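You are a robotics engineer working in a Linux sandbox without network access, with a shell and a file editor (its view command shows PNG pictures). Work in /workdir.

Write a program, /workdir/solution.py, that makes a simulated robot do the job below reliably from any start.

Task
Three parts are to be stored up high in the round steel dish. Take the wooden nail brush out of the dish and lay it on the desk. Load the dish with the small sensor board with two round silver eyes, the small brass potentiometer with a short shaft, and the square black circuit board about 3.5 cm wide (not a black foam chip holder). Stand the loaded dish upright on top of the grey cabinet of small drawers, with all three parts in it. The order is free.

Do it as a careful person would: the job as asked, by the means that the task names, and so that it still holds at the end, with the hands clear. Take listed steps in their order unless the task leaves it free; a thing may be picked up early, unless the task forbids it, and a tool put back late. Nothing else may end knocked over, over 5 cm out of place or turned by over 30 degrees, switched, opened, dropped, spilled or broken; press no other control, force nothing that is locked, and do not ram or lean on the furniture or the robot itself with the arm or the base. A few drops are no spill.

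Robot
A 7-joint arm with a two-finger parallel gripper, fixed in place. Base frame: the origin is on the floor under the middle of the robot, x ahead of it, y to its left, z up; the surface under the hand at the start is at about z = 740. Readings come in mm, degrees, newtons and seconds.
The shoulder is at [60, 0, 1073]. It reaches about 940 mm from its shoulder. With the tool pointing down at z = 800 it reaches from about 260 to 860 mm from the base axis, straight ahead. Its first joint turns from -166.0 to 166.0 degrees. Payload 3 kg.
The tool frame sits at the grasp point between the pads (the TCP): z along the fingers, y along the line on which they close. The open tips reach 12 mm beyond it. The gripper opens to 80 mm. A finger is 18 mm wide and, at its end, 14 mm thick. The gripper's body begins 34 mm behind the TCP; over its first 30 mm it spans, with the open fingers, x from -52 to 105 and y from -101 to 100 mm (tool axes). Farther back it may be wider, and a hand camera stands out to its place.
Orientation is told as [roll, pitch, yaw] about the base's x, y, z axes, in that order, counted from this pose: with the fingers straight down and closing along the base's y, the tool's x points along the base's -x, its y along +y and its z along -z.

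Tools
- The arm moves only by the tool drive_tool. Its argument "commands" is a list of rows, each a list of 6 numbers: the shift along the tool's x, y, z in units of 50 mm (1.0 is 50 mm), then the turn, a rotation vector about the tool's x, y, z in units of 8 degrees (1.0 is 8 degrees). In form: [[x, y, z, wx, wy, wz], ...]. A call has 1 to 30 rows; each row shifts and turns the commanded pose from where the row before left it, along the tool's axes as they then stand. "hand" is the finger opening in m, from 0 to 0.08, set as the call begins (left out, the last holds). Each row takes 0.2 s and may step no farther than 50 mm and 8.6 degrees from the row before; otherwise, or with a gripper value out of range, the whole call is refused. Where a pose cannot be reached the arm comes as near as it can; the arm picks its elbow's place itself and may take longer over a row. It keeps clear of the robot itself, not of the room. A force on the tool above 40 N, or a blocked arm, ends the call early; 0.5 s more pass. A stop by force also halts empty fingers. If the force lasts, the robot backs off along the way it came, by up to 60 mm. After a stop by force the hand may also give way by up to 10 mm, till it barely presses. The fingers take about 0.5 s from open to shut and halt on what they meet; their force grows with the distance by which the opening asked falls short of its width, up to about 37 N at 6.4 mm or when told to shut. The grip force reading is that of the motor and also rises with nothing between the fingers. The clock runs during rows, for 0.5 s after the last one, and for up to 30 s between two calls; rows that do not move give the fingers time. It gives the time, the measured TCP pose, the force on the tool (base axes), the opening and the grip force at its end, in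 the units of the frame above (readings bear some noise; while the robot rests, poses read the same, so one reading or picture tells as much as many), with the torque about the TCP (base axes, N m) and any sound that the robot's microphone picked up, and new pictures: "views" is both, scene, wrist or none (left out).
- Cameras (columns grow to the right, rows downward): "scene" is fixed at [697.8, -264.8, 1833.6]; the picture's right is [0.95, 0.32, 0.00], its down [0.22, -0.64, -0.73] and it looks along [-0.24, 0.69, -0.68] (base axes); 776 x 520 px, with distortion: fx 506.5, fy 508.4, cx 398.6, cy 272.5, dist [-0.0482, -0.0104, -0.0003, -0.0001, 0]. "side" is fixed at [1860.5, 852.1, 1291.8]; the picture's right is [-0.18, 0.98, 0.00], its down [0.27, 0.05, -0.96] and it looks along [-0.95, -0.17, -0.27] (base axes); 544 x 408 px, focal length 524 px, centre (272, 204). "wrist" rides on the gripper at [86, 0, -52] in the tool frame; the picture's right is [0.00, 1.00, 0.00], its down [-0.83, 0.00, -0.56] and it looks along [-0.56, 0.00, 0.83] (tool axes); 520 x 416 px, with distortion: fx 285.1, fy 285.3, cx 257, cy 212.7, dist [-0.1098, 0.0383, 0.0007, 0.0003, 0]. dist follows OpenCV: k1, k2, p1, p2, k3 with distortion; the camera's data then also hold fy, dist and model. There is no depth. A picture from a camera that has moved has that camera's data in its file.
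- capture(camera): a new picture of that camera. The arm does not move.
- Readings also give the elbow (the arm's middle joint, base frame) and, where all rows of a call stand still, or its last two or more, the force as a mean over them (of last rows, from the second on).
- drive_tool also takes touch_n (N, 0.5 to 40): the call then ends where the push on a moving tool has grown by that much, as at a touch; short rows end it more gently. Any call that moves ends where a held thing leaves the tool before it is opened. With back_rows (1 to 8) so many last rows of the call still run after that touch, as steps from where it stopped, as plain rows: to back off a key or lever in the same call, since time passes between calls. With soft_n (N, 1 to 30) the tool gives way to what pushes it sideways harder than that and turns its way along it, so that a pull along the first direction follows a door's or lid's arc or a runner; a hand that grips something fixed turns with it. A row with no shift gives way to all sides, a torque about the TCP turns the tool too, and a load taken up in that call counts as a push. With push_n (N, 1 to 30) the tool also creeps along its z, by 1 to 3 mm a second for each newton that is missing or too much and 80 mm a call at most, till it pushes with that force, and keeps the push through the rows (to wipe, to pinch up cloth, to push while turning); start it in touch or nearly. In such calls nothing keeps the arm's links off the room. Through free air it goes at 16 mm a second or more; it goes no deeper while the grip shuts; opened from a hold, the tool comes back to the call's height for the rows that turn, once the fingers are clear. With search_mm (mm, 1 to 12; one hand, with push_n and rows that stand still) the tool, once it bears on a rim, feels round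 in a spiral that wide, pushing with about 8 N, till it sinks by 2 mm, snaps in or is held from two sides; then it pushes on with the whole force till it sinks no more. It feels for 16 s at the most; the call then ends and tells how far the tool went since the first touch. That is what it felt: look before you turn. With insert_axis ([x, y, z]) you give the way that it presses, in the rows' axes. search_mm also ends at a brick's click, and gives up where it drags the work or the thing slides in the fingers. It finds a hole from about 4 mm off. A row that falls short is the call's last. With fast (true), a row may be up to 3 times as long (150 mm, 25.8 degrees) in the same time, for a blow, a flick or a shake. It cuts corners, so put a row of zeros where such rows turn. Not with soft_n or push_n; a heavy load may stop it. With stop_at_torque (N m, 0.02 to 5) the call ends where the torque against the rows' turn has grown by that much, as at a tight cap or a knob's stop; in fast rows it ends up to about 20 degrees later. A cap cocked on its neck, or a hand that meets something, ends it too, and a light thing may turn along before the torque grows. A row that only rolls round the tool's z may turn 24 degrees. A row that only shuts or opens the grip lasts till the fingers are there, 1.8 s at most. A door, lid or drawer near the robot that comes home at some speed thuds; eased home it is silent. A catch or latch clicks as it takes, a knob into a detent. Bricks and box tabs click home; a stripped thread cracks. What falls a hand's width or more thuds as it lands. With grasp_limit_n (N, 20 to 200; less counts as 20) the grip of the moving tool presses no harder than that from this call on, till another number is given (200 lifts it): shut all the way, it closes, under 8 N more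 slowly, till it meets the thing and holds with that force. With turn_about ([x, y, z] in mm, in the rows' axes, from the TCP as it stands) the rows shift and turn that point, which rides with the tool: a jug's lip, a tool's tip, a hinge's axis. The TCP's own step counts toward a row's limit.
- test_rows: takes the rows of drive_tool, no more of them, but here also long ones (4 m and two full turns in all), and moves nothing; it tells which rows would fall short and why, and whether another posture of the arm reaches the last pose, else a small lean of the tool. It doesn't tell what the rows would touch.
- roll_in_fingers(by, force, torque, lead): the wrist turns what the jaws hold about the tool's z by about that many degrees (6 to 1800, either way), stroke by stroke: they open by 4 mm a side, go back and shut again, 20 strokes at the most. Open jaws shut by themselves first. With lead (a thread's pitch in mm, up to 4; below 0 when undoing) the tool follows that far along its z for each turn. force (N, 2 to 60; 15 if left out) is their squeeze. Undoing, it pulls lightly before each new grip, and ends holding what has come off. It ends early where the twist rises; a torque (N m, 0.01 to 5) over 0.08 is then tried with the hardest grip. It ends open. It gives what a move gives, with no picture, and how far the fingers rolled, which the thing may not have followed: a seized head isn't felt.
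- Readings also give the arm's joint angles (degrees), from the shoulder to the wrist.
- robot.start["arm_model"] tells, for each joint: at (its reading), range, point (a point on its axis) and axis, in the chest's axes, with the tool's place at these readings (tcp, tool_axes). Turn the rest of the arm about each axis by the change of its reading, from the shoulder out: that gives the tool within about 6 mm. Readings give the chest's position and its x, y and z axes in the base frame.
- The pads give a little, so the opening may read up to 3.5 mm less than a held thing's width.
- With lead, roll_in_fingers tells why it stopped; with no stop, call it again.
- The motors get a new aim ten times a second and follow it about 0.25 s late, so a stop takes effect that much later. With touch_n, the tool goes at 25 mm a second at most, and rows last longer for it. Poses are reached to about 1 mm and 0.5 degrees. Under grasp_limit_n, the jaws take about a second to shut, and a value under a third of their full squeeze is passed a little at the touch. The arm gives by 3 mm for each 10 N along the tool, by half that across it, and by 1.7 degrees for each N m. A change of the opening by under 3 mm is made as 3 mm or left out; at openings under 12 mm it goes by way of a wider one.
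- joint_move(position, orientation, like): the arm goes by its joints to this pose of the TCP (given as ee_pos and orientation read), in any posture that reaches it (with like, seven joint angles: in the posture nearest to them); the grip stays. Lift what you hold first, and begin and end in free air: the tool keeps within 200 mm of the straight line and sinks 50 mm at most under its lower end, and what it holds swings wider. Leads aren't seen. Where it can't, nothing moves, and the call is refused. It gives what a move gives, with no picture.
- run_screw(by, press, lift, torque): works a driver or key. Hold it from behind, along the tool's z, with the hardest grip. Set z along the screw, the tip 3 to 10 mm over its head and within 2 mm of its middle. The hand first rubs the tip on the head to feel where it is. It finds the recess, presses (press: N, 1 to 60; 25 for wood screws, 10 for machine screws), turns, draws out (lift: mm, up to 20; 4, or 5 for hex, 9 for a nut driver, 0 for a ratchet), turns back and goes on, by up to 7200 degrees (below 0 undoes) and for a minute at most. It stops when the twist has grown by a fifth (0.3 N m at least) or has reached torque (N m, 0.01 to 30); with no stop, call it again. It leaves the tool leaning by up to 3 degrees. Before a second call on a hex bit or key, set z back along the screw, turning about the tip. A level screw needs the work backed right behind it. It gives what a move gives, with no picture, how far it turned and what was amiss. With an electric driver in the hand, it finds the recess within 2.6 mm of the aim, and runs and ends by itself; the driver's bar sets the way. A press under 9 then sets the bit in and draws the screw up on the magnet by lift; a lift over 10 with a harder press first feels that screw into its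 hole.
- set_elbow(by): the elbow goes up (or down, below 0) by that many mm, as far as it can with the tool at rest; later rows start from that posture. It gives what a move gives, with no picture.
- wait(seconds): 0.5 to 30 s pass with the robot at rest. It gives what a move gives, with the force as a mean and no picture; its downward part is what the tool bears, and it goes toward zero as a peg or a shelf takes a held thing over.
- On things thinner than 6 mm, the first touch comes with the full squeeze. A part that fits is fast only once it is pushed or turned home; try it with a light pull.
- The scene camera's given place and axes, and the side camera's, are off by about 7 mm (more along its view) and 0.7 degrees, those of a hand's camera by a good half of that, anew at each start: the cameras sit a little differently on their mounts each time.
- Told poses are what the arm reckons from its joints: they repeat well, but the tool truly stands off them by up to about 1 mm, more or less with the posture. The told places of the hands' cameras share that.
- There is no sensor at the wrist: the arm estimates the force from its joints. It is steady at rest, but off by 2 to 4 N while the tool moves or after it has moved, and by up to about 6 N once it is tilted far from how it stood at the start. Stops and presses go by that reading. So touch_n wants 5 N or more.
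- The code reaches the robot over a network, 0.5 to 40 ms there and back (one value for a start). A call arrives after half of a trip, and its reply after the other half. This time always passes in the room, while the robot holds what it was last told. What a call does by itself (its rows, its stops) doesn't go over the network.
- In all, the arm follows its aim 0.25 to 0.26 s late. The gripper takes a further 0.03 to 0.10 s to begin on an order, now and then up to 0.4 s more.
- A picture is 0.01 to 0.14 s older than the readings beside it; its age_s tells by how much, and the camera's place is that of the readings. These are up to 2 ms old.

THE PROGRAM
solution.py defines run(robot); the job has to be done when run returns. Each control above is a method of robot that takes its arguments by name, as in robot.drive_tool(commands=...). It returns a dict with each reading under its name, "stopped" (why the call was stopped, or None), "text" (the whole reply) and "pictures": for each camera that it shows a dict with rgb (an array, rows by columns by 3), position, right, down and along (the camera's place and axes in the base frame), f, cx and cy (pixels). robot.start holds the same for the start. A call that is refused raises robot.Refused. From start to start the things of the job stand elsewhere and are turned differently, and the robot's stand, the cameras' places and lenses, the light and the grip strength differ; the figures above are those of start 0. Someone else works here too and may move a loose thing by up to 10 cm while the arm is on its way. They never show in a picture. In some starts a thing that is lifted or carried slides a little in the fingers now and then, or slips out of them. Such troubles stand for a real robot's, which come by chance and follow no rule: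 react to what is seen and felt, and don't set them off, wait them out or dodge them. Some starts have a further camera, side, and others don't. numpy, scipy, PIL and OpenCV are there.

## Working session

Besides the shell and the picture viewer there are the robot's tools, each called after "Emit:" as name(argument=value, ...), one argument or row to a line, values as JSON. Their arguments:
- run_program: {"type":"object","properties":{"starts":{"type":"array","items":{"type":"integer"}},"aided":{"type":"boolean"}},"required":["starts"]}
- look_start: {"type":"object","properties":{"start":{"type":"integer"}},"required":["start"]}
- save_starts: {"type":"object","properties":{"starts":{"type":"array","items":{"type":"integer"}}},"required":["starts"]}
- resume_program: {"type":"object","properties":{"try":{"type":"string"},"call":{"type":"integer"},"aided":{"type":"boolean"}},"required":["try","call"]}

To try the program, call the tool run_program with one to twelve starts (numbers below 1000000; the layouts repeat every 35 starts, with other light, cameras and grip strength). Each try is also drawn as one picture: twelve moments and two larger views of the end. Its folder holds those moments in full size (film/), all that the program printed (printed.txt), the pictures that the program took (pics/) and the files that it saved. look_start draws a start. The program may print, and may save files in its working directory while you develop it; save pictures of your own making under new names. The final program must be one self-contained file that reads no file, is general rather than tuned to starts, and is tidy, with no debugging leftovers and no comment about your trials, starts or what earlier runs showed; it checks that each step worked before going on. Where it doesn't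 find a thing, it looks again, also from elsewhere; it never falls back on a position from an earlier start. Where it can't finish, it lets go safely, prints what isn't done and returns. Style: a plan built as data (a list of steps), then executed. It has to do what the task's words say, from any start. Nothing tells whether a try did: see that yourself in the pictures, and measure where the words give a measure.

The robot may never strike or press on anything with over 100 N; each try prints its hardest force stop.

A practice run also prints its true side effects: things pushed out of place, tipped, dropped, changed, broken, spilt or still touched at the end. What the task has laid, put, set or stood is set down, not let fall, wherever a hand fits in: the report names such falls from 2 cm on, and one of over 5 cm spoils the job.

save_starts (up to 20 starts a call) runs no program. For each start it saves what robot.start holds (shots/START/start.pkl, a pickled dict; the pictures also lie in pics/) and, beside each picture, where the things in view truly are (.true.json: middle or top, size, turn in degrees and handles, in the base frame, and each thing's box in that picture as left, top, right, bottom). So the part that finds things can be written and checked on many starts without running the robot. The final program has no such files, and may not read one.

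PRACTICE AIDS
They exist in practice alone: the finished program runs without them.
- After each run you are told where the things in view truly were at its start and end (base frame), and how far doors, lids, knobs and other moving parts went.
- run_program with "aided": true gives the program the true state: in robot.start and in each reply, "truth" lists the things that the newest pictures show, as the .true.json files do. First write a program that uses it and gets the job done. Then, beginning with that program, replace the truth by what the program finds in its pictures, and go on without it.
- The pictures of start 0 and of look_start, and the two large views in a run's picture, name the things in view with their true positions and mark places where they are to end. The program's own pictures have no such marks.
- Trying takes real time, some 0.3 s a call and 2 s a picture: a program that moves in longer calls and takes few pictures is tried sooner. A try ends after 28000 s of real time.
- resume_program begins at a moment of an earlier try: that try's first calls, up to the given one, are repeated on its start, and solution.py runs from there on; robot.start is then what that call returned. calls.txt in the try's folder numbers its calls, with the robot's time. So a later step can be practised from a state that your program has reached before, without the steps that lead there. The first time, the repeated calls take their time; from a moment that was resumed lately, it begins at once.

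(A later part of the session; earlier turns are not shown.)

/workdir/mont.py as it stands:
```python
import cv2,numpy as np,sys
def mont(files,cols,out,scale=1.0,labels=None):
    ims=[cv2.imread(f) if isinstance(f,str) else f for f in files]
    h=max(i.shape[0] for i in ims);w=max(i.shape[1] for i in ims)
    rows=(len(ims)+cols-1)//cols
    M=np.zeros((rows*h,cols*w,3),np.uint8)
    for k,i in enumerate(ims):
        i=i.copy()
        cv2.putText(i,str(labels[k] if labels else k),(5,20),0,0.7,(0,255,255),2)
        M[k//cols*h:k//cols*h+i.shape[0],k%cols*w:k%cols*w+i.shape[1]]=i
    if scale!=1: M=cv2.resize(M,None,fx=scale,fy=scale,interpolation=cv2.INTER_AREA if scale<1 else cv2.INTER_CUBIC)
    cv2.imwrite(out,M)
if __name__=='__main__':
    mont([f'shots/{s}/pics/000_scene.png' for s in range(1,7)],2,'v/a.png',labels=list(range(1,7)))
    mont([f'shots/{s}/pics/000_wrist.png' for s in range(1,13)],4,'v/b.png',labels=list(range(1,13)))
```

View /workdir/v/a.png

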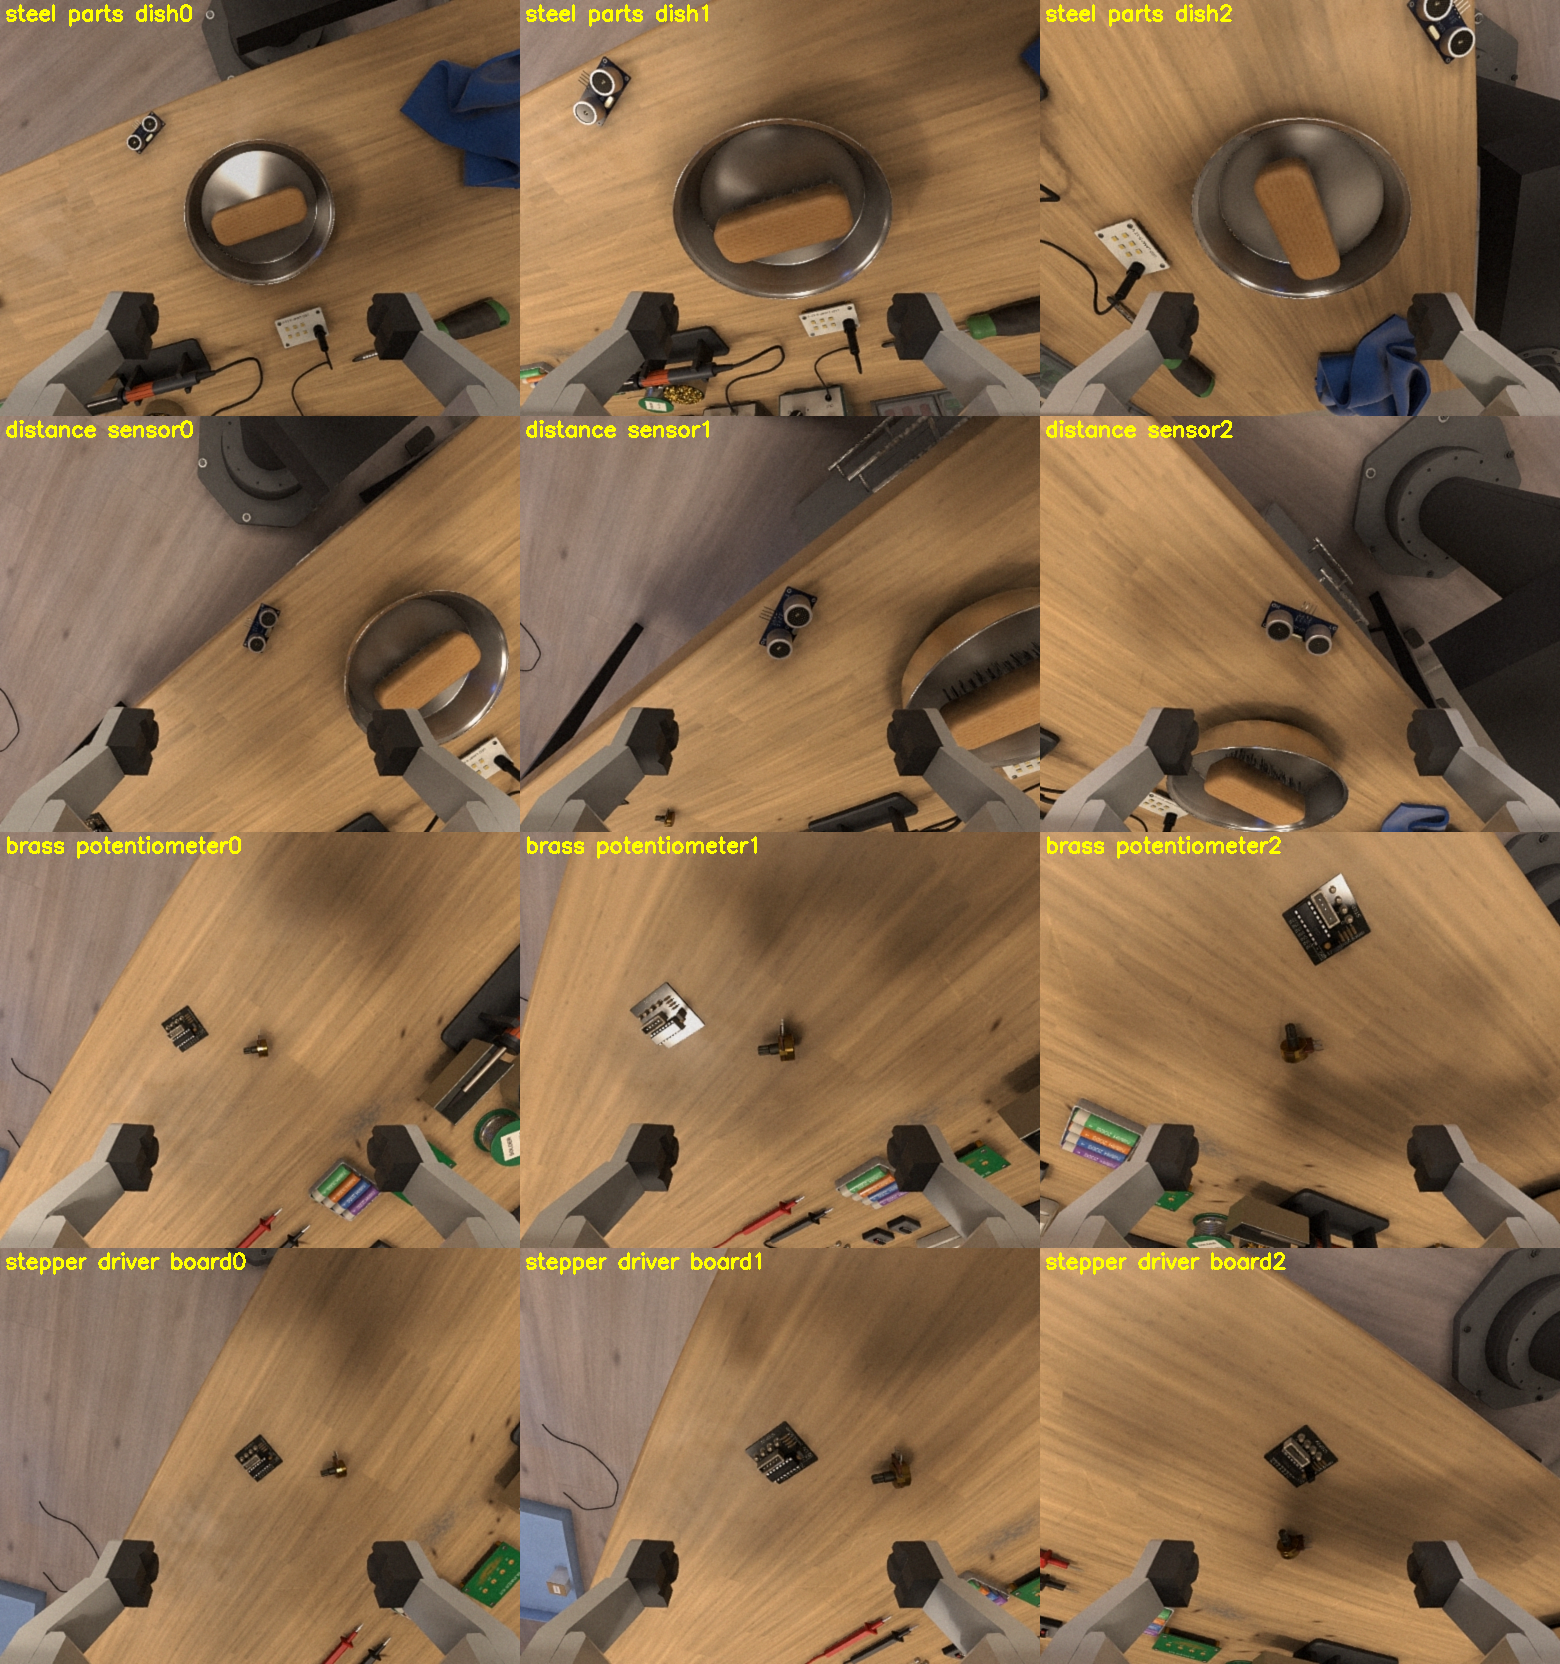

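```bash
cd /workdir; python3 - <<'E'
import pickle,cv2
from mont import mont
L=pickle.load(open('runs/003_start0/log.pkl','rb'))
ims=[cv2.resize(r['pictures']['wrist']['rgb'][165:265,210:310,::-1],None,fx=4,fy=4,interpolation=cv2.INTER_CUBIC) for n,c,r,l in L[3:]]
mont(ims,3,'v/a.png')
for n,c,r,l in L:
    p=r['pictures']['wrist']; print({k:v for k,v in p.items() if k in('position','along','age_s')}, l['ee_pos'])
E
```

```text
{'position': array([ 175.4,  319.8, 1051.9]), 'along': array([ 0.0802,  0.2304, -0.9698]), 'age_s': 0.022} [196.8, 379.7, 973.3]
{'position': array([159.6, 278.1, 934.8]), 'along': array([ 0.1947,  0.5239, -0.8292]), 'age_s': 0.029} [189.5, 359.7, 882.7]
{'position': array([311. , 349.7, 934.8]), 'along': array([-0.5278,  0.1919, -0.8273]), 'age_s': 0.029} [230.2, 379.1, 882.7]
{'position': array([247.1, 218.6, 999.3]), 'along': array([ 0.1546,  0.1847, -0.9706]), 'age_s': 0.021} [288.4, 266.8, 920.6]
{'position': array([227.6, 195.4, 888. ]), 'along': array([ 0.3658,  0.4249, -0.828 ]), 'age_s': 0.038} [284.3, 261.0, 835.7]
{'position': array([362.6, 205.2, 888.7]), 'along': array([-0.4242,  0.3635, -0.8295]), 'age_s': 0.028} [297.3, 261.6, 836.2]
{'position': array([522.6, 352.8, 999.6]), 'along': array([ 0.1949,  0.1439, -0.9702]), 'age_s': 0.018} [573.5, 391.1, 920.9]
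{'position': array([499.2, 332.4, 888.9]), 'along': array([ 0.4455,  0.3412, -0.8278]), 'age_s': 0.019} [567.8, 385.5, 836.7]
{'position': array([632.9, 313.7, 889.1]), 'along': array([-0.3357,  0.4414, -0.8321]), 'age_s': 0.016} [581.2, 382.5, 836.4]
{'position': array([551.3, 295. , 995.8]), 'along': array([ 0.2101,  0.127 , -0.9694]), 'age_s': 0.039} [606.0, 327.5, 917.2]
{'position': array([525. , 277.4, 886.8]), 'along': array([ 0.4758,  0.2892, -0.8306]), 'age_s': 0.023} [599.0, 323.0, 834.5]
{'position': array([656.1, 245. , 883. ]), 'along': array([-0.2874,  0.4798, -0.829 ]), 'age_s': 0.023} [612.4, 319.3, 830.9]
```

View /workdir/v/a.png

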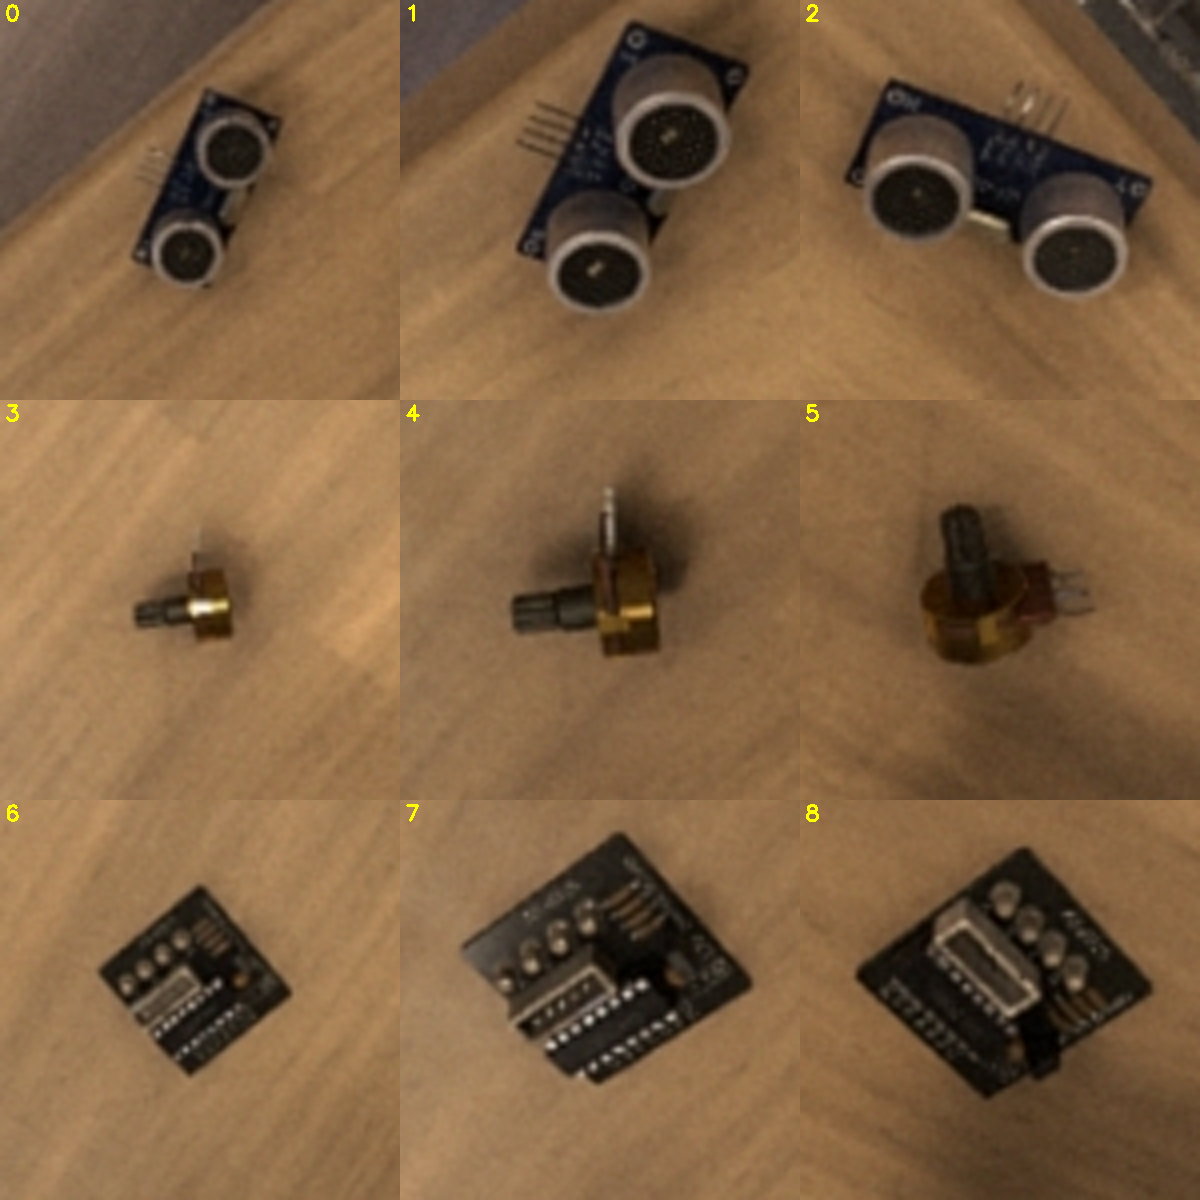

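```bash
cd /workdir; cat > base.py <<'E'
import numpy as np, cv2, pickle
from scipy.spatial.transform import Rotation as Rot
R0=np.diag([-1.,1,-1])
SH=np.array([60,0,1073.])
def rpy2R(o): return Rot.from_euler('xyz',o,degrees=True).as_matrix()@R0
def R2rpy(R): return Rot.from_matrix(R@R0).as_euler('xyz',degrees=True)
def az(p): return np.degrees(np.arctan2(p[1],p[0]-60))
def unwrap(yaw,p):
    m=az(p)+45
    return m+(yaw-m+180)%360-180
def U(a): return np.array([np.cos(np.radians(a)),np.sin(np.radians(a)),0])
Z=np.array([0,0,1.])
class Arm:
    def __init__(s,robot):
        s.robot=robot; s.last=robot.start; s.log=[]; s.T={}; s.upd(robot.start)
    def upd(s,r):
        for t in r.get('truth',[]): s.T[t['name']]=t
    @property
    def p(s): return np.array(s.last['ee_pos'],float)
    @property
    def o(s):
        o=np.array(s.last['orientation'],float); o[2]=unwrap(o[2],s.p); return o
    def go(s,p,o=None,step=45,turn=7.5,rest=1,quiet=False,**kw):
        p=np.array(p,float); p0,o0=s.p,s.o
        o=o0 if o is None else np.array([o[0],o[1],unwrap(o[2],p)],float)
        n=int(max(1,np.ceil(np.linalg.norm(p-p0)/step),np.ceil(np.linalg.norm(o-o0)*1.1/turn)))
        rows=[]
        for i in range(n):
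            Ra,Rb=rpy2R(o0+(o-o0)*i/n),rpy2R(o0+(o-o0)*(i+1)/n)
            rows.append([float(v) for v in np.r_[Ra.T@(p-p0)/n/50,Rot.from_matrix(Ra.T@Rb).as_rotvec(degrees=True)/8]])
        rows+=[[0.]*6]*rest
        while rows:
            k=dict(kw)
            if len(rows)>30: k.pop('views',None)
            s.last=s.robot.drive_tool(commands=rows[:30],**k); rows=rows[30:]
            if s.last['stopped']: break
        s.upd(s.last)
        if not quiet: s.show('go %s %s'%(p.round(1),o.round(1)))
        return s.last
    def show(s,m):
        l=s.last
        print(m,'->',l['ee_pos'],l['orientation'],l['stopped'],'F',l['ft_force'],'M',l['ft_torque'],'w',l['width'],l['gripper_force'],'q',[int(q) for q in l['joint angles']],'t',l['t'],l.get('sound',''))
    def hand(s,w,n=4,**kw):
        s.last=s.robot.drive_tool(commands=[[0.]*6]*n,hand=w/1000,**kw); s.upd(s.last); s.show('hand %s'%w)
    def snap(s,name,cam='wrist'):
        r=s.robot.capture(camera=cam); s.upd(r)
        s.log.append((name,cam,r,s.last))
        return r
    def tr(s,n):
        t=s.T[n]; print('   TRUE',n,t['centre'],t['yaw'],t['tilt'],t['foot_top_z']); return np.array(t['centre']),t['yaw']
    def save(s,f='log.pkl'):
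        pickle.dump([(n,c,dict(r),dict(l)) for n,c,r,l in s.log],open(f,'wb'))
CAM=np.array([86,0,-52.]); ALONG=np.array([-.5627,0,.8267])
def look(target,dist,yaw,pitch,roll=0):
    R=rpy2R([roll,pitch,yaw])
    return np.array(target,float)-R@(ALONG*dist+CAM),[roll,pitch,yaw]
def near_yaw(y,ref,per=180): return ref+(y-ref+per/2)%per-per/2
E
cat base.py > solution.py; cat >> solution.py <<'E'
def run(robot):
    a=Arm(robot)
    D='steel parts dish'
    c,y=a.tr('nail brush'); y=near_yaw(y,az(c)+45)
    a.go([c[0],c[1],850],[0,0,y],hand=.056)
    a.go([c[0],c[1],778],touch_n=6,step=10)
    a.hand(0); a.snap('brush held')
    a.go([c[0],c[1],840],step=20); a.tr('nail brush')
    a.go([40,540,840],step=30); a.go([40,540,780],step=20)
    a.go([40,540,755],touch_n=5,step=2); print(a.last['text'])
    a.hand(56); a.go([40,540,860]); a.snap('brush down'); a.tr('nail brush')
    d,_=a.tr(D)
    for n,off,w,dz,u in [('distance sensor',90,65,1.5,0),('stepper driver board',0,54,0.7,-35),('brass potentiometer',90,42,2,33)]:
        c,y=a.tr(n)
        if 'pot' in n: c=c+3*U(y)+0*U(y+90)
        y=near_yaw(y+off,az(c)+45)
        a.go([c[0],c[1],850],[0,0,y],hand=w/1000)
        a.go([c[0],c[1],775],step=20); a.snap(n+' pre')
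        a.go([c[0],c[1],748],touch_n=5,step=2)
        a.go(a.p+dz*Z,rest=2)
        a.hand(0); a.snap(n+' held'); a.tr(n)
        a.go([c[0],c[1],830],step=20); a.snap(n+' up'); a.tr(n)
        y=az(d)+90; p=d+u*U(y)
        a.go([p[0],p[1],830],[0,0,y],step=30); a.tr(n)
        a.go([p[0],p[1],785],step=15)
        a.go([p[0],p[1],750],touch_n=5,step=2); a.tr(n)
        a.hand(a.last['width']+10); a.go([p[0],p[1],860],step=20); a.snap(n+' down'); a.tr(n); a.tr(D)
    d,_=a.tr(D)
    A=az(d); tilt=20
    o=[-tilt,0,A+90]; R=rpy2R(o); print(R[:,2],U(A))
    if R[:2,2]@U(A)[:2]<0: o[0]=tilt; R=rpy2R(o)
    rim=d-73*U(A); rim[2]=782
    g=rim+R[:,2]*8
    a.go(g-R[:,2]*50+30*Z,o,hand=.024); a.go(g-R[:,2]*30,o); a.snap('rim pre')
    a.go(g,touch_n=6,step=3); a.snap('rim in')
    a.hand(0,n=6); a.tr(D); a.snap('rim held')
    a.go(a.p+30*Z,step=5,rest=3); a.tr(D);a.snap('rim up'); a.snap('rim up','side')
    a.go(a.p+50*Z,step=10,rest=3); a.tr(D)
    a.go(a.p+260*Z,step=25,rest=3); a.tr(D)
    t=np.array(a.T['small parts cabinet top']['top']); B=az(t)
    p=t-71*U(B); p[2]=a.p[2]
    a.go(p,[o[0],0,B+90],step=20,rest=3); a.tr(D); a.snap('over')
    a.go(p-Z*50,step=3,touch_n=5); a.tr(D)
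    a.hand(20); a.tr(D)
    a.go(a.p-rpy2R(a.o)[:,2]*50,step=10); a.tr(D); a.snap('end')
    a.save()
E
```

```text
(no output)
```

Emit:
run_program(
  starts=[0],
  aided=true,
)

```text
start 0: the program ran to its end; ended at 122 s after 79 calls; force stops 2, the hardest at 44 N; side effects: screwdriver was pushed out of place; lamp board was pushed out of place; brush is still touched; parts dish was dropped, not set down; steel parts dish was let fall 22 cm into its place; picture: runs/004_start0/film.png
truly, at the start (base frame, mm): nail brush middle [200.0, 390.0, 771.0], turned 0.0 degrees; electronics desk top [480.0, 500.0, 740.0], turned 0.0 degrees; distance sensor middle [290.0, 268.0, 747.0], turned 26.0 degrees; parts dish top [200.0, 390.0, 754.0], turned 0.0 degrees; brass potentiometer middle [575.0, 391.0, 748.0], turned -44.0 degrees; stepper driver board middle [607.0, 328.0, 744.0], turned 161.0 degrees; steel parts dish middle [200.0, 390.0, 761.0], turned 0.0 degrees; small parts cabinet top top [-10.0, 885.0, 1040.0], turned 0.0 degrees
truly, at the end (base frame, mm): nail brush middle [131.0, 185.0, 757.0], turned 1.0 degrees; electronics desk top [480.0, 500.0, 740.0], turned 0.0 degrees; distance sensor middle [224.0, 393.0, 747.0], turned -156.0 degrees; parts dish top [144.0, 546.0, 754.0], turned 8.0 degrees; brass potentiometer middle [177.0, 386.0, 748.0], turned -165.0 degrees; stepper driver board middle [128.0, 544.0, 759.0], turned 53.0 degrees; steel parts dish middle [144.0, 546.0, 761.0], turned 8.0 degrees; small parts cabinet top top [-10.0, 885.0, 1040.0], turned 0.0 degrees; supply lead plug middle [262.0, 516.0, 768.0], turned 5.0 degrees; brass potentiometer shaft middle [166.0, 387.0, 744.0], turned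 to 0.0 degrees (shut 0.0, open 300.0); cross screwdriver middle [44.0, 653.0, 753.0], turned 33.0 degrees; supply lead middle [251.0, 610.0, 767.0]; LED lamp board middle [281.0, 510.0, 749.0], turned 6.0 degrees; trimmer middle [67.0, 832.0, 975.0], turned -3.0 degrees; supply power key middle [242.0, 718.0, 793.0], slid to -0.0 (shut 0.0, open 2.0); trimmer middle [38.0, 832.0, 975.0], turned 8.0 degrees
truly, parts that move: voltage dial turns from 0 (shut) to 270 (open) degrees: 0 at the start, 0 to 0 on the way, 0 at the end; top pedestal drawer slides from 0 (shut) to 455 (open) mm: 0 at the start, 0 to 0 on the way, 0 at the end; brass potentiometer shaft turns from 0 (shut) to 300 (open) degrees: 0 at the start, 0 to 0 on the way, 0 at the end; supply power key slides from 0 (shut) to 2 (open) mm: -0 at the start, -0 to -0 on the way, -0 at the end
0.3, -0.8] M [-0.16, 0.07, -0.03] w 24.2 0.1 q [72, 0, -18, 165, -82, -4, -22] t 89.8 
go [172.8 314.2 802.7] [-20.    0.  160.3] -> [173.1, 314.3, 802.1] [-19.6, -0.2, 160.4] None F [-0.4, 1.2, -1.0] M [-0.27, 0.14, -0.17] w 24.2 0.0 q [35, 13, 25, 151, -152, 3, 50] t 91.5 
go [176.3 323.9 774.5] [-19.6  -0.2 160.4] -> [176.5, 323.6, 774.7] [-19.6, -0.1, 160.4] None F [-0.9, 0.4, -0.6] M [-0.22, 0.21, 0.16] w 24.2 0.0 q [32, 20, 26, 149, -150, 7, 45] t 94.3 
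hand 0 -> [177.0, 323.9, 775.2] [-19.7, -0.3, 160.0] None F [1.6, 1.4, 0.8] M [-0.05, 0.24, -0.14] w 3.1 37.3 q [31, 20, 26, 149, -150, 7, 45] t 96.3 
   TRUE steel parts dish [197.0, 391.0, 762.0] 4.0 1 [739.0, 784.0]
go [177.  323.9 805.2] [-19.7  -0.3 160. ] -> [177.0, 323.0, 804.8] [-19.8, 0.1, 160.5] None F [-1.3, 1.9, -3.5] M [-0.67, 0.07, -0.08] w 2.9 36.8 q [32, 13, 26, 151, -147, 3, 43] t 98.7 
   TRUE steel parts dish [195.0, 390.0, 791.0] 5.0 2 [766.0, 815.0]
go [177.  323.  854.8] [-1.980e+01  1.000e-01  1.605e+02] -> [177.4, 321.9, 852.8] [-19.9, 0.0, 160.5] None F [-1.1, 1.1, -5.3] M [-0.64, 0.18, -0.03] w 2.9 37.0 q [37, 3, 19, 154, -134, -5, 31] t 101.0 
   TRUE steel parts dish [196.0, 389.0, 839.0] 5.0 2 [814.0, 863.0]
go [ 177.4  321.9 1112.8] [-19.9   0.  160.5] -> [177.5, 323.1, 1003.1] [-19.8, -0.2, 160.5] None F [-0.4, 0.9, -4.0] M [-0.49, 0.23, -0.06] w 2.9 36.9 q [39, -15, 23, 142, -163, -33, 70] t 104.4 
   TRUE steel parts dish [196.0, 390.0, 989.0] 5.0 2 [965.0, 1013.0]
go [  -4.4  814.2 1003.1] [-20.    0.  184.5] -> [149.9, 394.8, 1000.7] [-20.8, 0.0, 163.8] None F [-0.7, 1.5, -4.5] M [-0.47, 0.07, -0.16] w 2.9 36.7 q [14, -8, 57, 132, -165, -32, 78] t 106.0 
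   TRUE steel parts dish [164.0, 463.0, 987.0] 8.0 2 [964.0, 1011.0]
go [ -4.4 814.2 953.1] [-20.8   0.  163.8] -> [104.8, 505.9, 1001.9] [-24.5, -1.1, 164.7] None F [-1.5, 2.0, -3.8] M [-0.79, 0.11, -0.24] w 2.9 37.1 q [-49, -14, 128, 113, -163, -33, 86] t 120.2 
   TRUE steel parts dish [118.0, 575.0, 993.0] 9.0 4 [964.0, 1022.0]
hand 20 -> [104.7, 506.4, 1001.7] [-24.5, -1.1, 164.7] None F [-2.2, 1.4, -0.1] M [-0.22, 0.02, -0.05] w 19.9 0.1 q [-49, -15, 128, 113, -162, -33, 85] t 121.7 
   TRUE steel parts dish [144.0, 546.0, 761.0] 8.0 0 [740.0, 782.0]
go [ 100.1  486.2 1047.2] [-24.5  -1.1 164.7] -> [104.8, 505.3, 1002.9] [-24.5, -1.1, 164.7] None F [-1.8, 0.8, 0.2] M [-0.3, 0.13, -0.06] w 19.9 0.0 q [-49, -14, 128, 113, -163, -33, 86] t 122.4 
   TRUE steel parts dish [144.0, 546.0, 761.0] 8.0 0 [740.0, 782.0]
```

```bash
cd /workdir; sed -i 's/^import numpy as np, cv2, pickle/import numpy as np, cv2, pickle\nnp.set_printoptions(suppress=True,precision=2,linewidth=200)/' base.py; cut -c1-260 runs/004_start0/printed.txt | head -75
```

```text
   TRUE nail brush [200.0, 390.0, 771.0] 0.0 0 [754.0, 788.0]
go [200. 390. 850.] [  0.   0. 180.] -> [200.3, 390.1, 849.3] [-0.2, -0.1, 179.9] None F [-1.3, 0.6, 0.1] M [-0.2, 0.11, -0.1] w 55.9 0.0 q [92, 4, -21, 153, 5, 21, -113] t 6.3 
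go [200. 390. 778.] [-2.000e-01 -1.000e-01  1.799e+02] -> [200.1, 390.1, 778.0] [-0.2, -0.1, 179.9] None F [-0.5, 0.9, 0.5] M [-0.26, 0.04, 0.07] w 55.9 0.0 q [87, 18, -12, 150, 21, 11, -125] t 10.0 
hand 0 -> [200.0, 390.1, 777.9] [-0.2, -0.1, 179.9] None F [-0.5, 0.9, 0.6] M [-0.27, 0.04, 0.07] w 35.5 37.3 q [87, 18, -12, 150, 21, 11, -125] t 11.5 
go [200. 390. 840.] [-2.000e-01 -1.000e-01  1.799e+02] -> [200.0, 389.8, 840.4] [0.2, 0.2, 179.9] stopped in row 5: the held thing left the tool; the commanded pose is now the measured one F [-1.6, 1.3, -1.0] M [-0.35, -0.14, -0.26] w 0.0 28.6 q [93, 6, -22, 1
   TRUE nail brush [200.0, 408.0, 771.0] 5.0 77 [750.0, 793.0]
go [ 40. 540. 840.] [  0.2   0.2 179.9] -> [40.2, 540.0, 840.3] [0.2, 0.2, 179.9] None F [0.1, 1.0, 1.0] M [-0.25, 0.08, -0.09] w 0.0 28.7 q [105, 21, -12, 129, 8, 30, -93] t 15.2 
go [ 40. 540. 780.] [  0.2   0.2 179.9] -> [39.8, 539.9, 780.0] [0.2, 0.1, 179.9] None F [-1.6, 1.4, 0.2] M [-0.3, -0.07, -0.12] w 0.0 28.2 q [103, 29, -10, 127, 12, 23, -96] t 16.8 
go [ 40. 540. 755.] [2.000e-01 1.000e-01 1.799e+02] -> [40.1, 540.1, 755.5] [0.2, 0.1, 179.8] None F [-0.5, 1.5, 1.2] M [-0.18, -0.03, -0.07] w 0.0 28.8 q [102, 33, -8, 126, 12, 21, -96] t 20.1 
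t: 20.1
ee_pos: [40.1, 540.1, 755.5]
orientation: [0.2, 0.1, 179.8]
ft_force: [-0.5, 1.5, 1.2]
ft_torque: [-0.18, -0.03, -0.07]
width: 0.0
gripper_force: 28.8
joint angles: [102.2, 33.4, -8.6, 126.2, 12.8, 21.4, -96.8]
elbow: [20.9, 239.1, 1292.0]
joints allow a turn about the tool's z of: [220.0, -160.0]
chest position: [-0.2, 0.1, 1072.9]
chest axes: [[1.0, 0.0, 0.0], [0.0, 1.0, 0.0], [0.0, 0.0, 1.0]]
hand 56 -> [40.1, 540.1, 755.6] [0.2, 0.1, 179.8] None F [-0.5, 1.6, 1.2] M [-0.19, -0.03, -0.06] w 56.2 0.0 q [102, 33, -8, 126, 12, 21, -96] t 21.8 
go [ 40. 540. 860.] [2.000e-01 1.000e-01 1.798e+02] -> [39.8, 539.4, 859.4] [0.2, 0.1, 179.8] None F [-0.9, 1.1, 0.2] M [-0.38, 0.03, -0.1] w 56.2 0.2 q [106, 18, -13, 129, 7, 32, -93] t 23.2 
   TRUE nail brush [200.0, 408.0, 771.0] 5.0 77 [750.0, 793.0]
   TRUE steel parts dish [200.0, 390.0, 761.0] 0.0 0 [740.0, 782.0]
   TRUE distance sensor [290.0, 268.0, 747.0] 26.0 2 [739.0, 754.0]
go [290. 268. 850.] [  0.   0. 116.] -> [289.9, 268.3, 849.8] [-0.1, -0.1, 115.9] None F [-0.5, 0.6, 0.0] M [-0.29, 0.06, -0.1] w 65.0 0.0 q [82, -4, -34, 164, -7, 18, -61] t 26.0 
go [290. 268. 775.] [-1.000e-01 -1.000e-01  1.159e+02] -> [290.9, 268.1, 775.2] [-0.1, 0.0, 116.0] None F [-1.3, 0.1, 0.2] M [-0.27, 0.09, -0.03] w 65.0 0.0 q [75, 15, -16, 159, 39, 6, -96] t 27.5 
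go [290. 268. 748.] [-1.00e-01  0.00e+00  1.16e+02] -> [289.9, 267.8, 752.2] [-0.1, 0.0, 116.0] stopped in row 14: the force on the tool changed by as much as was asked; the commanded pose now lies on the row's line, as far along as the tool got F [-1.1, 1.5, 
go [289.9 267.8 753.7] [-1.00e-01  0.00e+00  1.16e+02] -> [290.0, 267.6, 753.8] [-0.1, 0.0, 116.0] None F [-1.2, 1.9, -0.2] M [-0.44, 0.06, -0.04] w 65.0 0.0 q [67, 20, -6, 157, 46, 3, -101] t 32.1 
hand 0 -> [290.1, 267.6, 754.1] [-0.1, 0.0, 116.0] None F [-1.1, 1.8, -0.3] M [-0.4, 0.11, -0.16] w 40.8 36.9 q [67, 20, -7, 157, 46, 3, -101] t 33.6 
   TRUE distance sensor [290.0, 268.0, 747.0] 28.0 0 [740.0, 754.0]
go [290. 268. 830.] [-1.00e-01  0.00e+00  1.16e+02] -> [289.9, 268.1, 829.7] [-0.1, 0.0, 116.0] None F [-1.3, 0.1, -0.8] M [-0.03, 0.04, 0.0] w 40.8 37.0 q [92, 1, -41, 164, 3, 14, -69] t 35.2 
   TRUE distance sensor [290.0, 268.0, 823.0] 28.0 0 [815.0, 830.0]
go [200. 390. 830.] [  0.    0.  160.3] -> [199.6, 390.4, 829.3] [-0.1, -0.1, 160.3] None F [-1.7, -0.3, 0.4] M [-0.21, 0.04, -0.25] w 40.8 37.1 q [99, 9, -26, 153, 13, 18, -99] t 37.4 
   TRUE distance sensor [200.0, 390.0, 822.0] 72.0 0 [815.0, 829.0]
go [200. 390. 785.] [-1.000e-01 -1.000e-01  1.603e+02] -> [200.1, 397.0, 803.0] [-2.3, -0.6, 160.6] stopped in row 4: the force on the tool passed its limit at 42 N (the readings are from after the stop); the commanded pose is now the measured one F [-2.2, 1.2
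go [200. 390. 750.] [ -2.3  -0.6 160.6] -> [200.2, 395.9, 802.8] [-2.3, -0.6, 160.5] stopped in row 3: the force on the tool changed by as much as was asked; the commanded pose now lies on the row's line, as far along as the tool got F [-0.7, 2.2, 1.9] M [-0.3
   TRUE distance sensor [201.0, 396.0, 796.0] 72.0 2 [788.0, 804.0]
hand 50.8 -> [200.2, 395.8, 802.9] [-2.3, -0.6, 160.5] None F [-0.7, 2.0, 0.6] M [-0.32, -0.02, 0.02] w 50.9 0.1 q [92, 14, -17, 152, 22, 12, -107] t 41.5 
go [200. 390. 860.] [ -2.3  -0.6 160.5] -> [199.7, 389.9, 859.3] [-2.3, -0.6, 160.5] None F [-2.3, 0.3, -0.7] M [-0.14, -0.11, -0.17] w 50.9 0.0 q [98, 2, -27, 155, 4, 20, -93] t 42.8 
   TRUE distance sensor [201.0, 399.0, 794.0] 71.0 12 [782.0, 806.0]
   TRUE steel parts dish [200.0, 390.0, 761.0] 0.0 0 [740.0, 782.0]
   TRUE stepper driver board [607.0, 328.0, 744.0] 161.0 0 [740.0, 749.0]
go [607. 328. 850.] [  0.   0. 161.] -> [607.2, 327.9, 851.5] [-0.2, 0.0, 161.0] None F [-1.0, 0.6, 0.4] M [-0.29, -0.08, -0.11] w 53.8 0.1 q [58, 36, -29, 106, 25, 43, -146] t 45.6 
go [607. 328. 775.] [ -0.2   0.  161. ] -> [606.2, 328.4, 774.3] [-0.2, 0.0, 161.0] None F [-1.1, 1.0, 1.4] M [-0.21, -0.1, -0.18] w 53.8 0.1 q [54, 44, -24, 104, 28, 36, -148] t 47.1 
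go [607. 328. 748.] [ -0.2   0.  161. ] -> [607.6, 328.0, 752.4] [-0.2, 0.0, 161.0] stopped in row 15: the force on the tool changed by as much as was asked; the commanded pose now lies on the row's line, as far along as the tool got F [-0.6, 0.4, 0.8] M [-0.1
go [607.6 328.  753.1] [ -0.2   0.  161. ] -> [607.5, 328.0, 752.4] [-0.2, 0.0, 161.0] None F [-0.5, 0.4, 0.5] M [-0.18, 0.15, 0.06] w 53.8 0.2 q [54, 47, -23, 103, 30, 35, -149] t 51.8 
hand 0 -> [607.8, 328.3, 754.0] [-0.2, 0.1, 161.0] None F [-1.0, 0.1, 3.2] M [-0.25, -0.03, 0.11] w 21.6 36.6 q [54, 47, -23, 103, 30, 35, -149] t 53.5 
   TRUE stepper driver board [607.0, 329.0, 744.0] 161.0 0 [740.0, 749.0]
go [607. 328. 830.] [-2.00e-01  1.00e-01  1.61e+02] -> [607.0, 327.4, 828.8] [-0.3, 0.1, 161.0] None F [-1.5, 1.4, -0.7] M [-0.3, -0.13, -0.2] w 21.6 37.0 q [57, 38, -28, 106, 26, 41, -147] t 55.1 
   TRUE stepper driver board [606.0, 328.0, 819.0] 161.0 0 [815.0, 824.0]
go [232.9 378.2 830. ] [  0.    0.  160.3] -> [233.0, 378.4, 830.4] [-0.2, 0.0, 160.3] stopped in row 14: the held thing left the tool; the commanded pose is now the measured one F [-0.1, 0.2, 0.1] M [-0.21, -0.01, -0.02] w 0.0 28.1 q [98, 9, -29, 152, 14, 19,
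   TRUE stepper driver board [227.0, 377.0, 759.0] 3.0 176 [753.0, 765.0]
go [232.9 378.2 785. ] [ -0.2   0.  160.3] -> [233.0, 378.5, 785.5] [-0.1, -0.1, 160.3] None F [-0.9, 0.6, 0.5] M [-0.18, -0.09, -0.16] w 0.0 28.0 q [90, 18, -19, 150, 26, 13, -114] t 59.7 
go [232.9 378.2 750. ] [-1.000e-01 -1.000e-01  1.603e+02] -> [233.0, 378.7, 776.1] [-0.2, -0.1, 160.3] stopped in row 7: the force on the tool changed by as much as was asked; the commanded pose now lies on the row's line, as far along as the tool got F [-0.4,
   TRUE stepper driver board [227.0, 377.0, 759.0] 3.0 179 [755.0, 764.0]
hand 10.0 -> [233.1, 378.6, 776.2] [-0.2, -0.1, 160.3] None F [-0.8, -0.5, 0.4] M [-0.15, 0.07, -0.14] w 10.1 0.1 q [88, 20, -16, 149, 28, 12, -115] t 63.1 
go [232.9 378.2 860. ] [-2.000e-01 -1.000e-01  1.603e+02] -> [232.6, 377.7, 859.6] [-0.2, -0.1, 160.3] None F [-0.8, 1.0, 0.1] M [-0.42, -0.01, -0.08] w 10.1 0.0 q [97, 3, -31, 153, 4, 23, -97] t 64.8 
   TRUE stepper driver board [227.0, 378.0, 759.0] 1.0 178 [754.0, 764.0]
   TRUE steel parts dish [200.0, 390.0, 761.0] 0.0 0 [740.0, 782.0]
   TRUE brass potentiometer [575.0, 391.0, 748.0] -44.0 4 [739.0, 757.0]
go [577.2 388.9 850. ] [ 0.  0. 46.] -> [577.6, 389.5, 850.1] [0.1, 0.0, 46.0] None F [-1.5, 0.6, 0.2] M [-0.29, -0.07, 0.04] w 42.0 0.1 q [74, 43, -42, 102, 38, 49, -32] t 69.0 
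go [577.2 388.9 775. ] [ 0.1  0.  46. ] -> [577.5, 388.0, 775.2] [0.1, -0.1, 46.1] None F [-1.4, 1.0, 0.4] M [-0.22, -0.02, -0.06] w 42.0 0.0 q [71, 51, -37, 100, 43, 43, -35] t 70.5 
go [577.2 388.9 748. ] [ 0.1 -0.1 46.1] -> [577.1, 389.1, 752.3] [0.0, 0.0, 46.1] stopped in row 14: the force on the tool changed by as much as was asked; the commanded pose now lies on the row's line, as far along as the tool got F [-0.7, 1.7, 0.7] M [-0.27,
go [577.1 389.1 754.3] [ 0.   0.  46.1] -> [576.2, 388.8, 754.5] [0.1, -0.1, 46.1] None F [-1.0, 1.2, -0.4] M [-0.13, 0.0, -0.11] w 42.0 0.0 q [69, 53, -35, 99, 44, 41, -35] t 75.1 
hand 0 -> [576.2, 388.7, 754.4] [0.1, -0.1, 46.1] None F [-1.0, 1.2, -0.4] M [-0.13, 0.0, -0.11] w 21.1 36.7 q [69, 53, -35, 99, 44, 41, -35] t 76.7 
   TRUE brass potentiometer [574.0, 391.0, 748.0] -44.0 4 [739.0, 758.0]
go [577.2 388.9 830. ] [ 0.1 -0.1 46.1] -> [577.5, 389.2, 829.6] [0.1, 0.0, 46.1] None F [-0.9, 0.2, -0.2] M [-0.23, -0.02, -0.05] w 21.1 36.3 q [73, 45, -40, 102, 39, 47, -32] t 78.3 
   TRUE brass potentiometer [575.0, 392.0, 823.0] -44.0 4 [814.0, 833.0]
go [168.9 401.1 830. ] [  0.    0.  160.3] -> [168.3, 402.1, 828.6] [0.1, 0.2, 160.0] None F [-0.8, -0.5, -0.5] M [-0.12, -0.19, -0.03] w 21.1 36.6 q [100, 9, -23, 152, 10, 19, -92] t 82.5 
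   TRUE brass potentiometer [167.0, 399.0, 823.0] 70.0 4 [813.0, 832.0]
go [168.9 401.1 785. ] [1.0e-01 2.0e-01 1.6e+02] -> [169.3, 403.3, 802.2] [-1.0, 0.3, 159.8] stopped in row 4: the force on the tool passed its limit at 44 N (the readings are from after the stop); the commanded pose is now the measured one F [-2.5, -0.2, 3.9]
go [168.9 401.1 750. ] [ -1.    0.3 159.8] -> [169.4, 403.7, 802.1] [-1.0, 0.3, 159.8] stopped in row 2: the force on the tool changed by as much as was asked; the commanded pose now lies on the row's line, as far along as the tool got F [-1.7, -0.1, 3.1] M [-
   TRUE brass potentiometer [168.0, 401.0, 796.0] 70.0 3 [787.0, 805.0]
```

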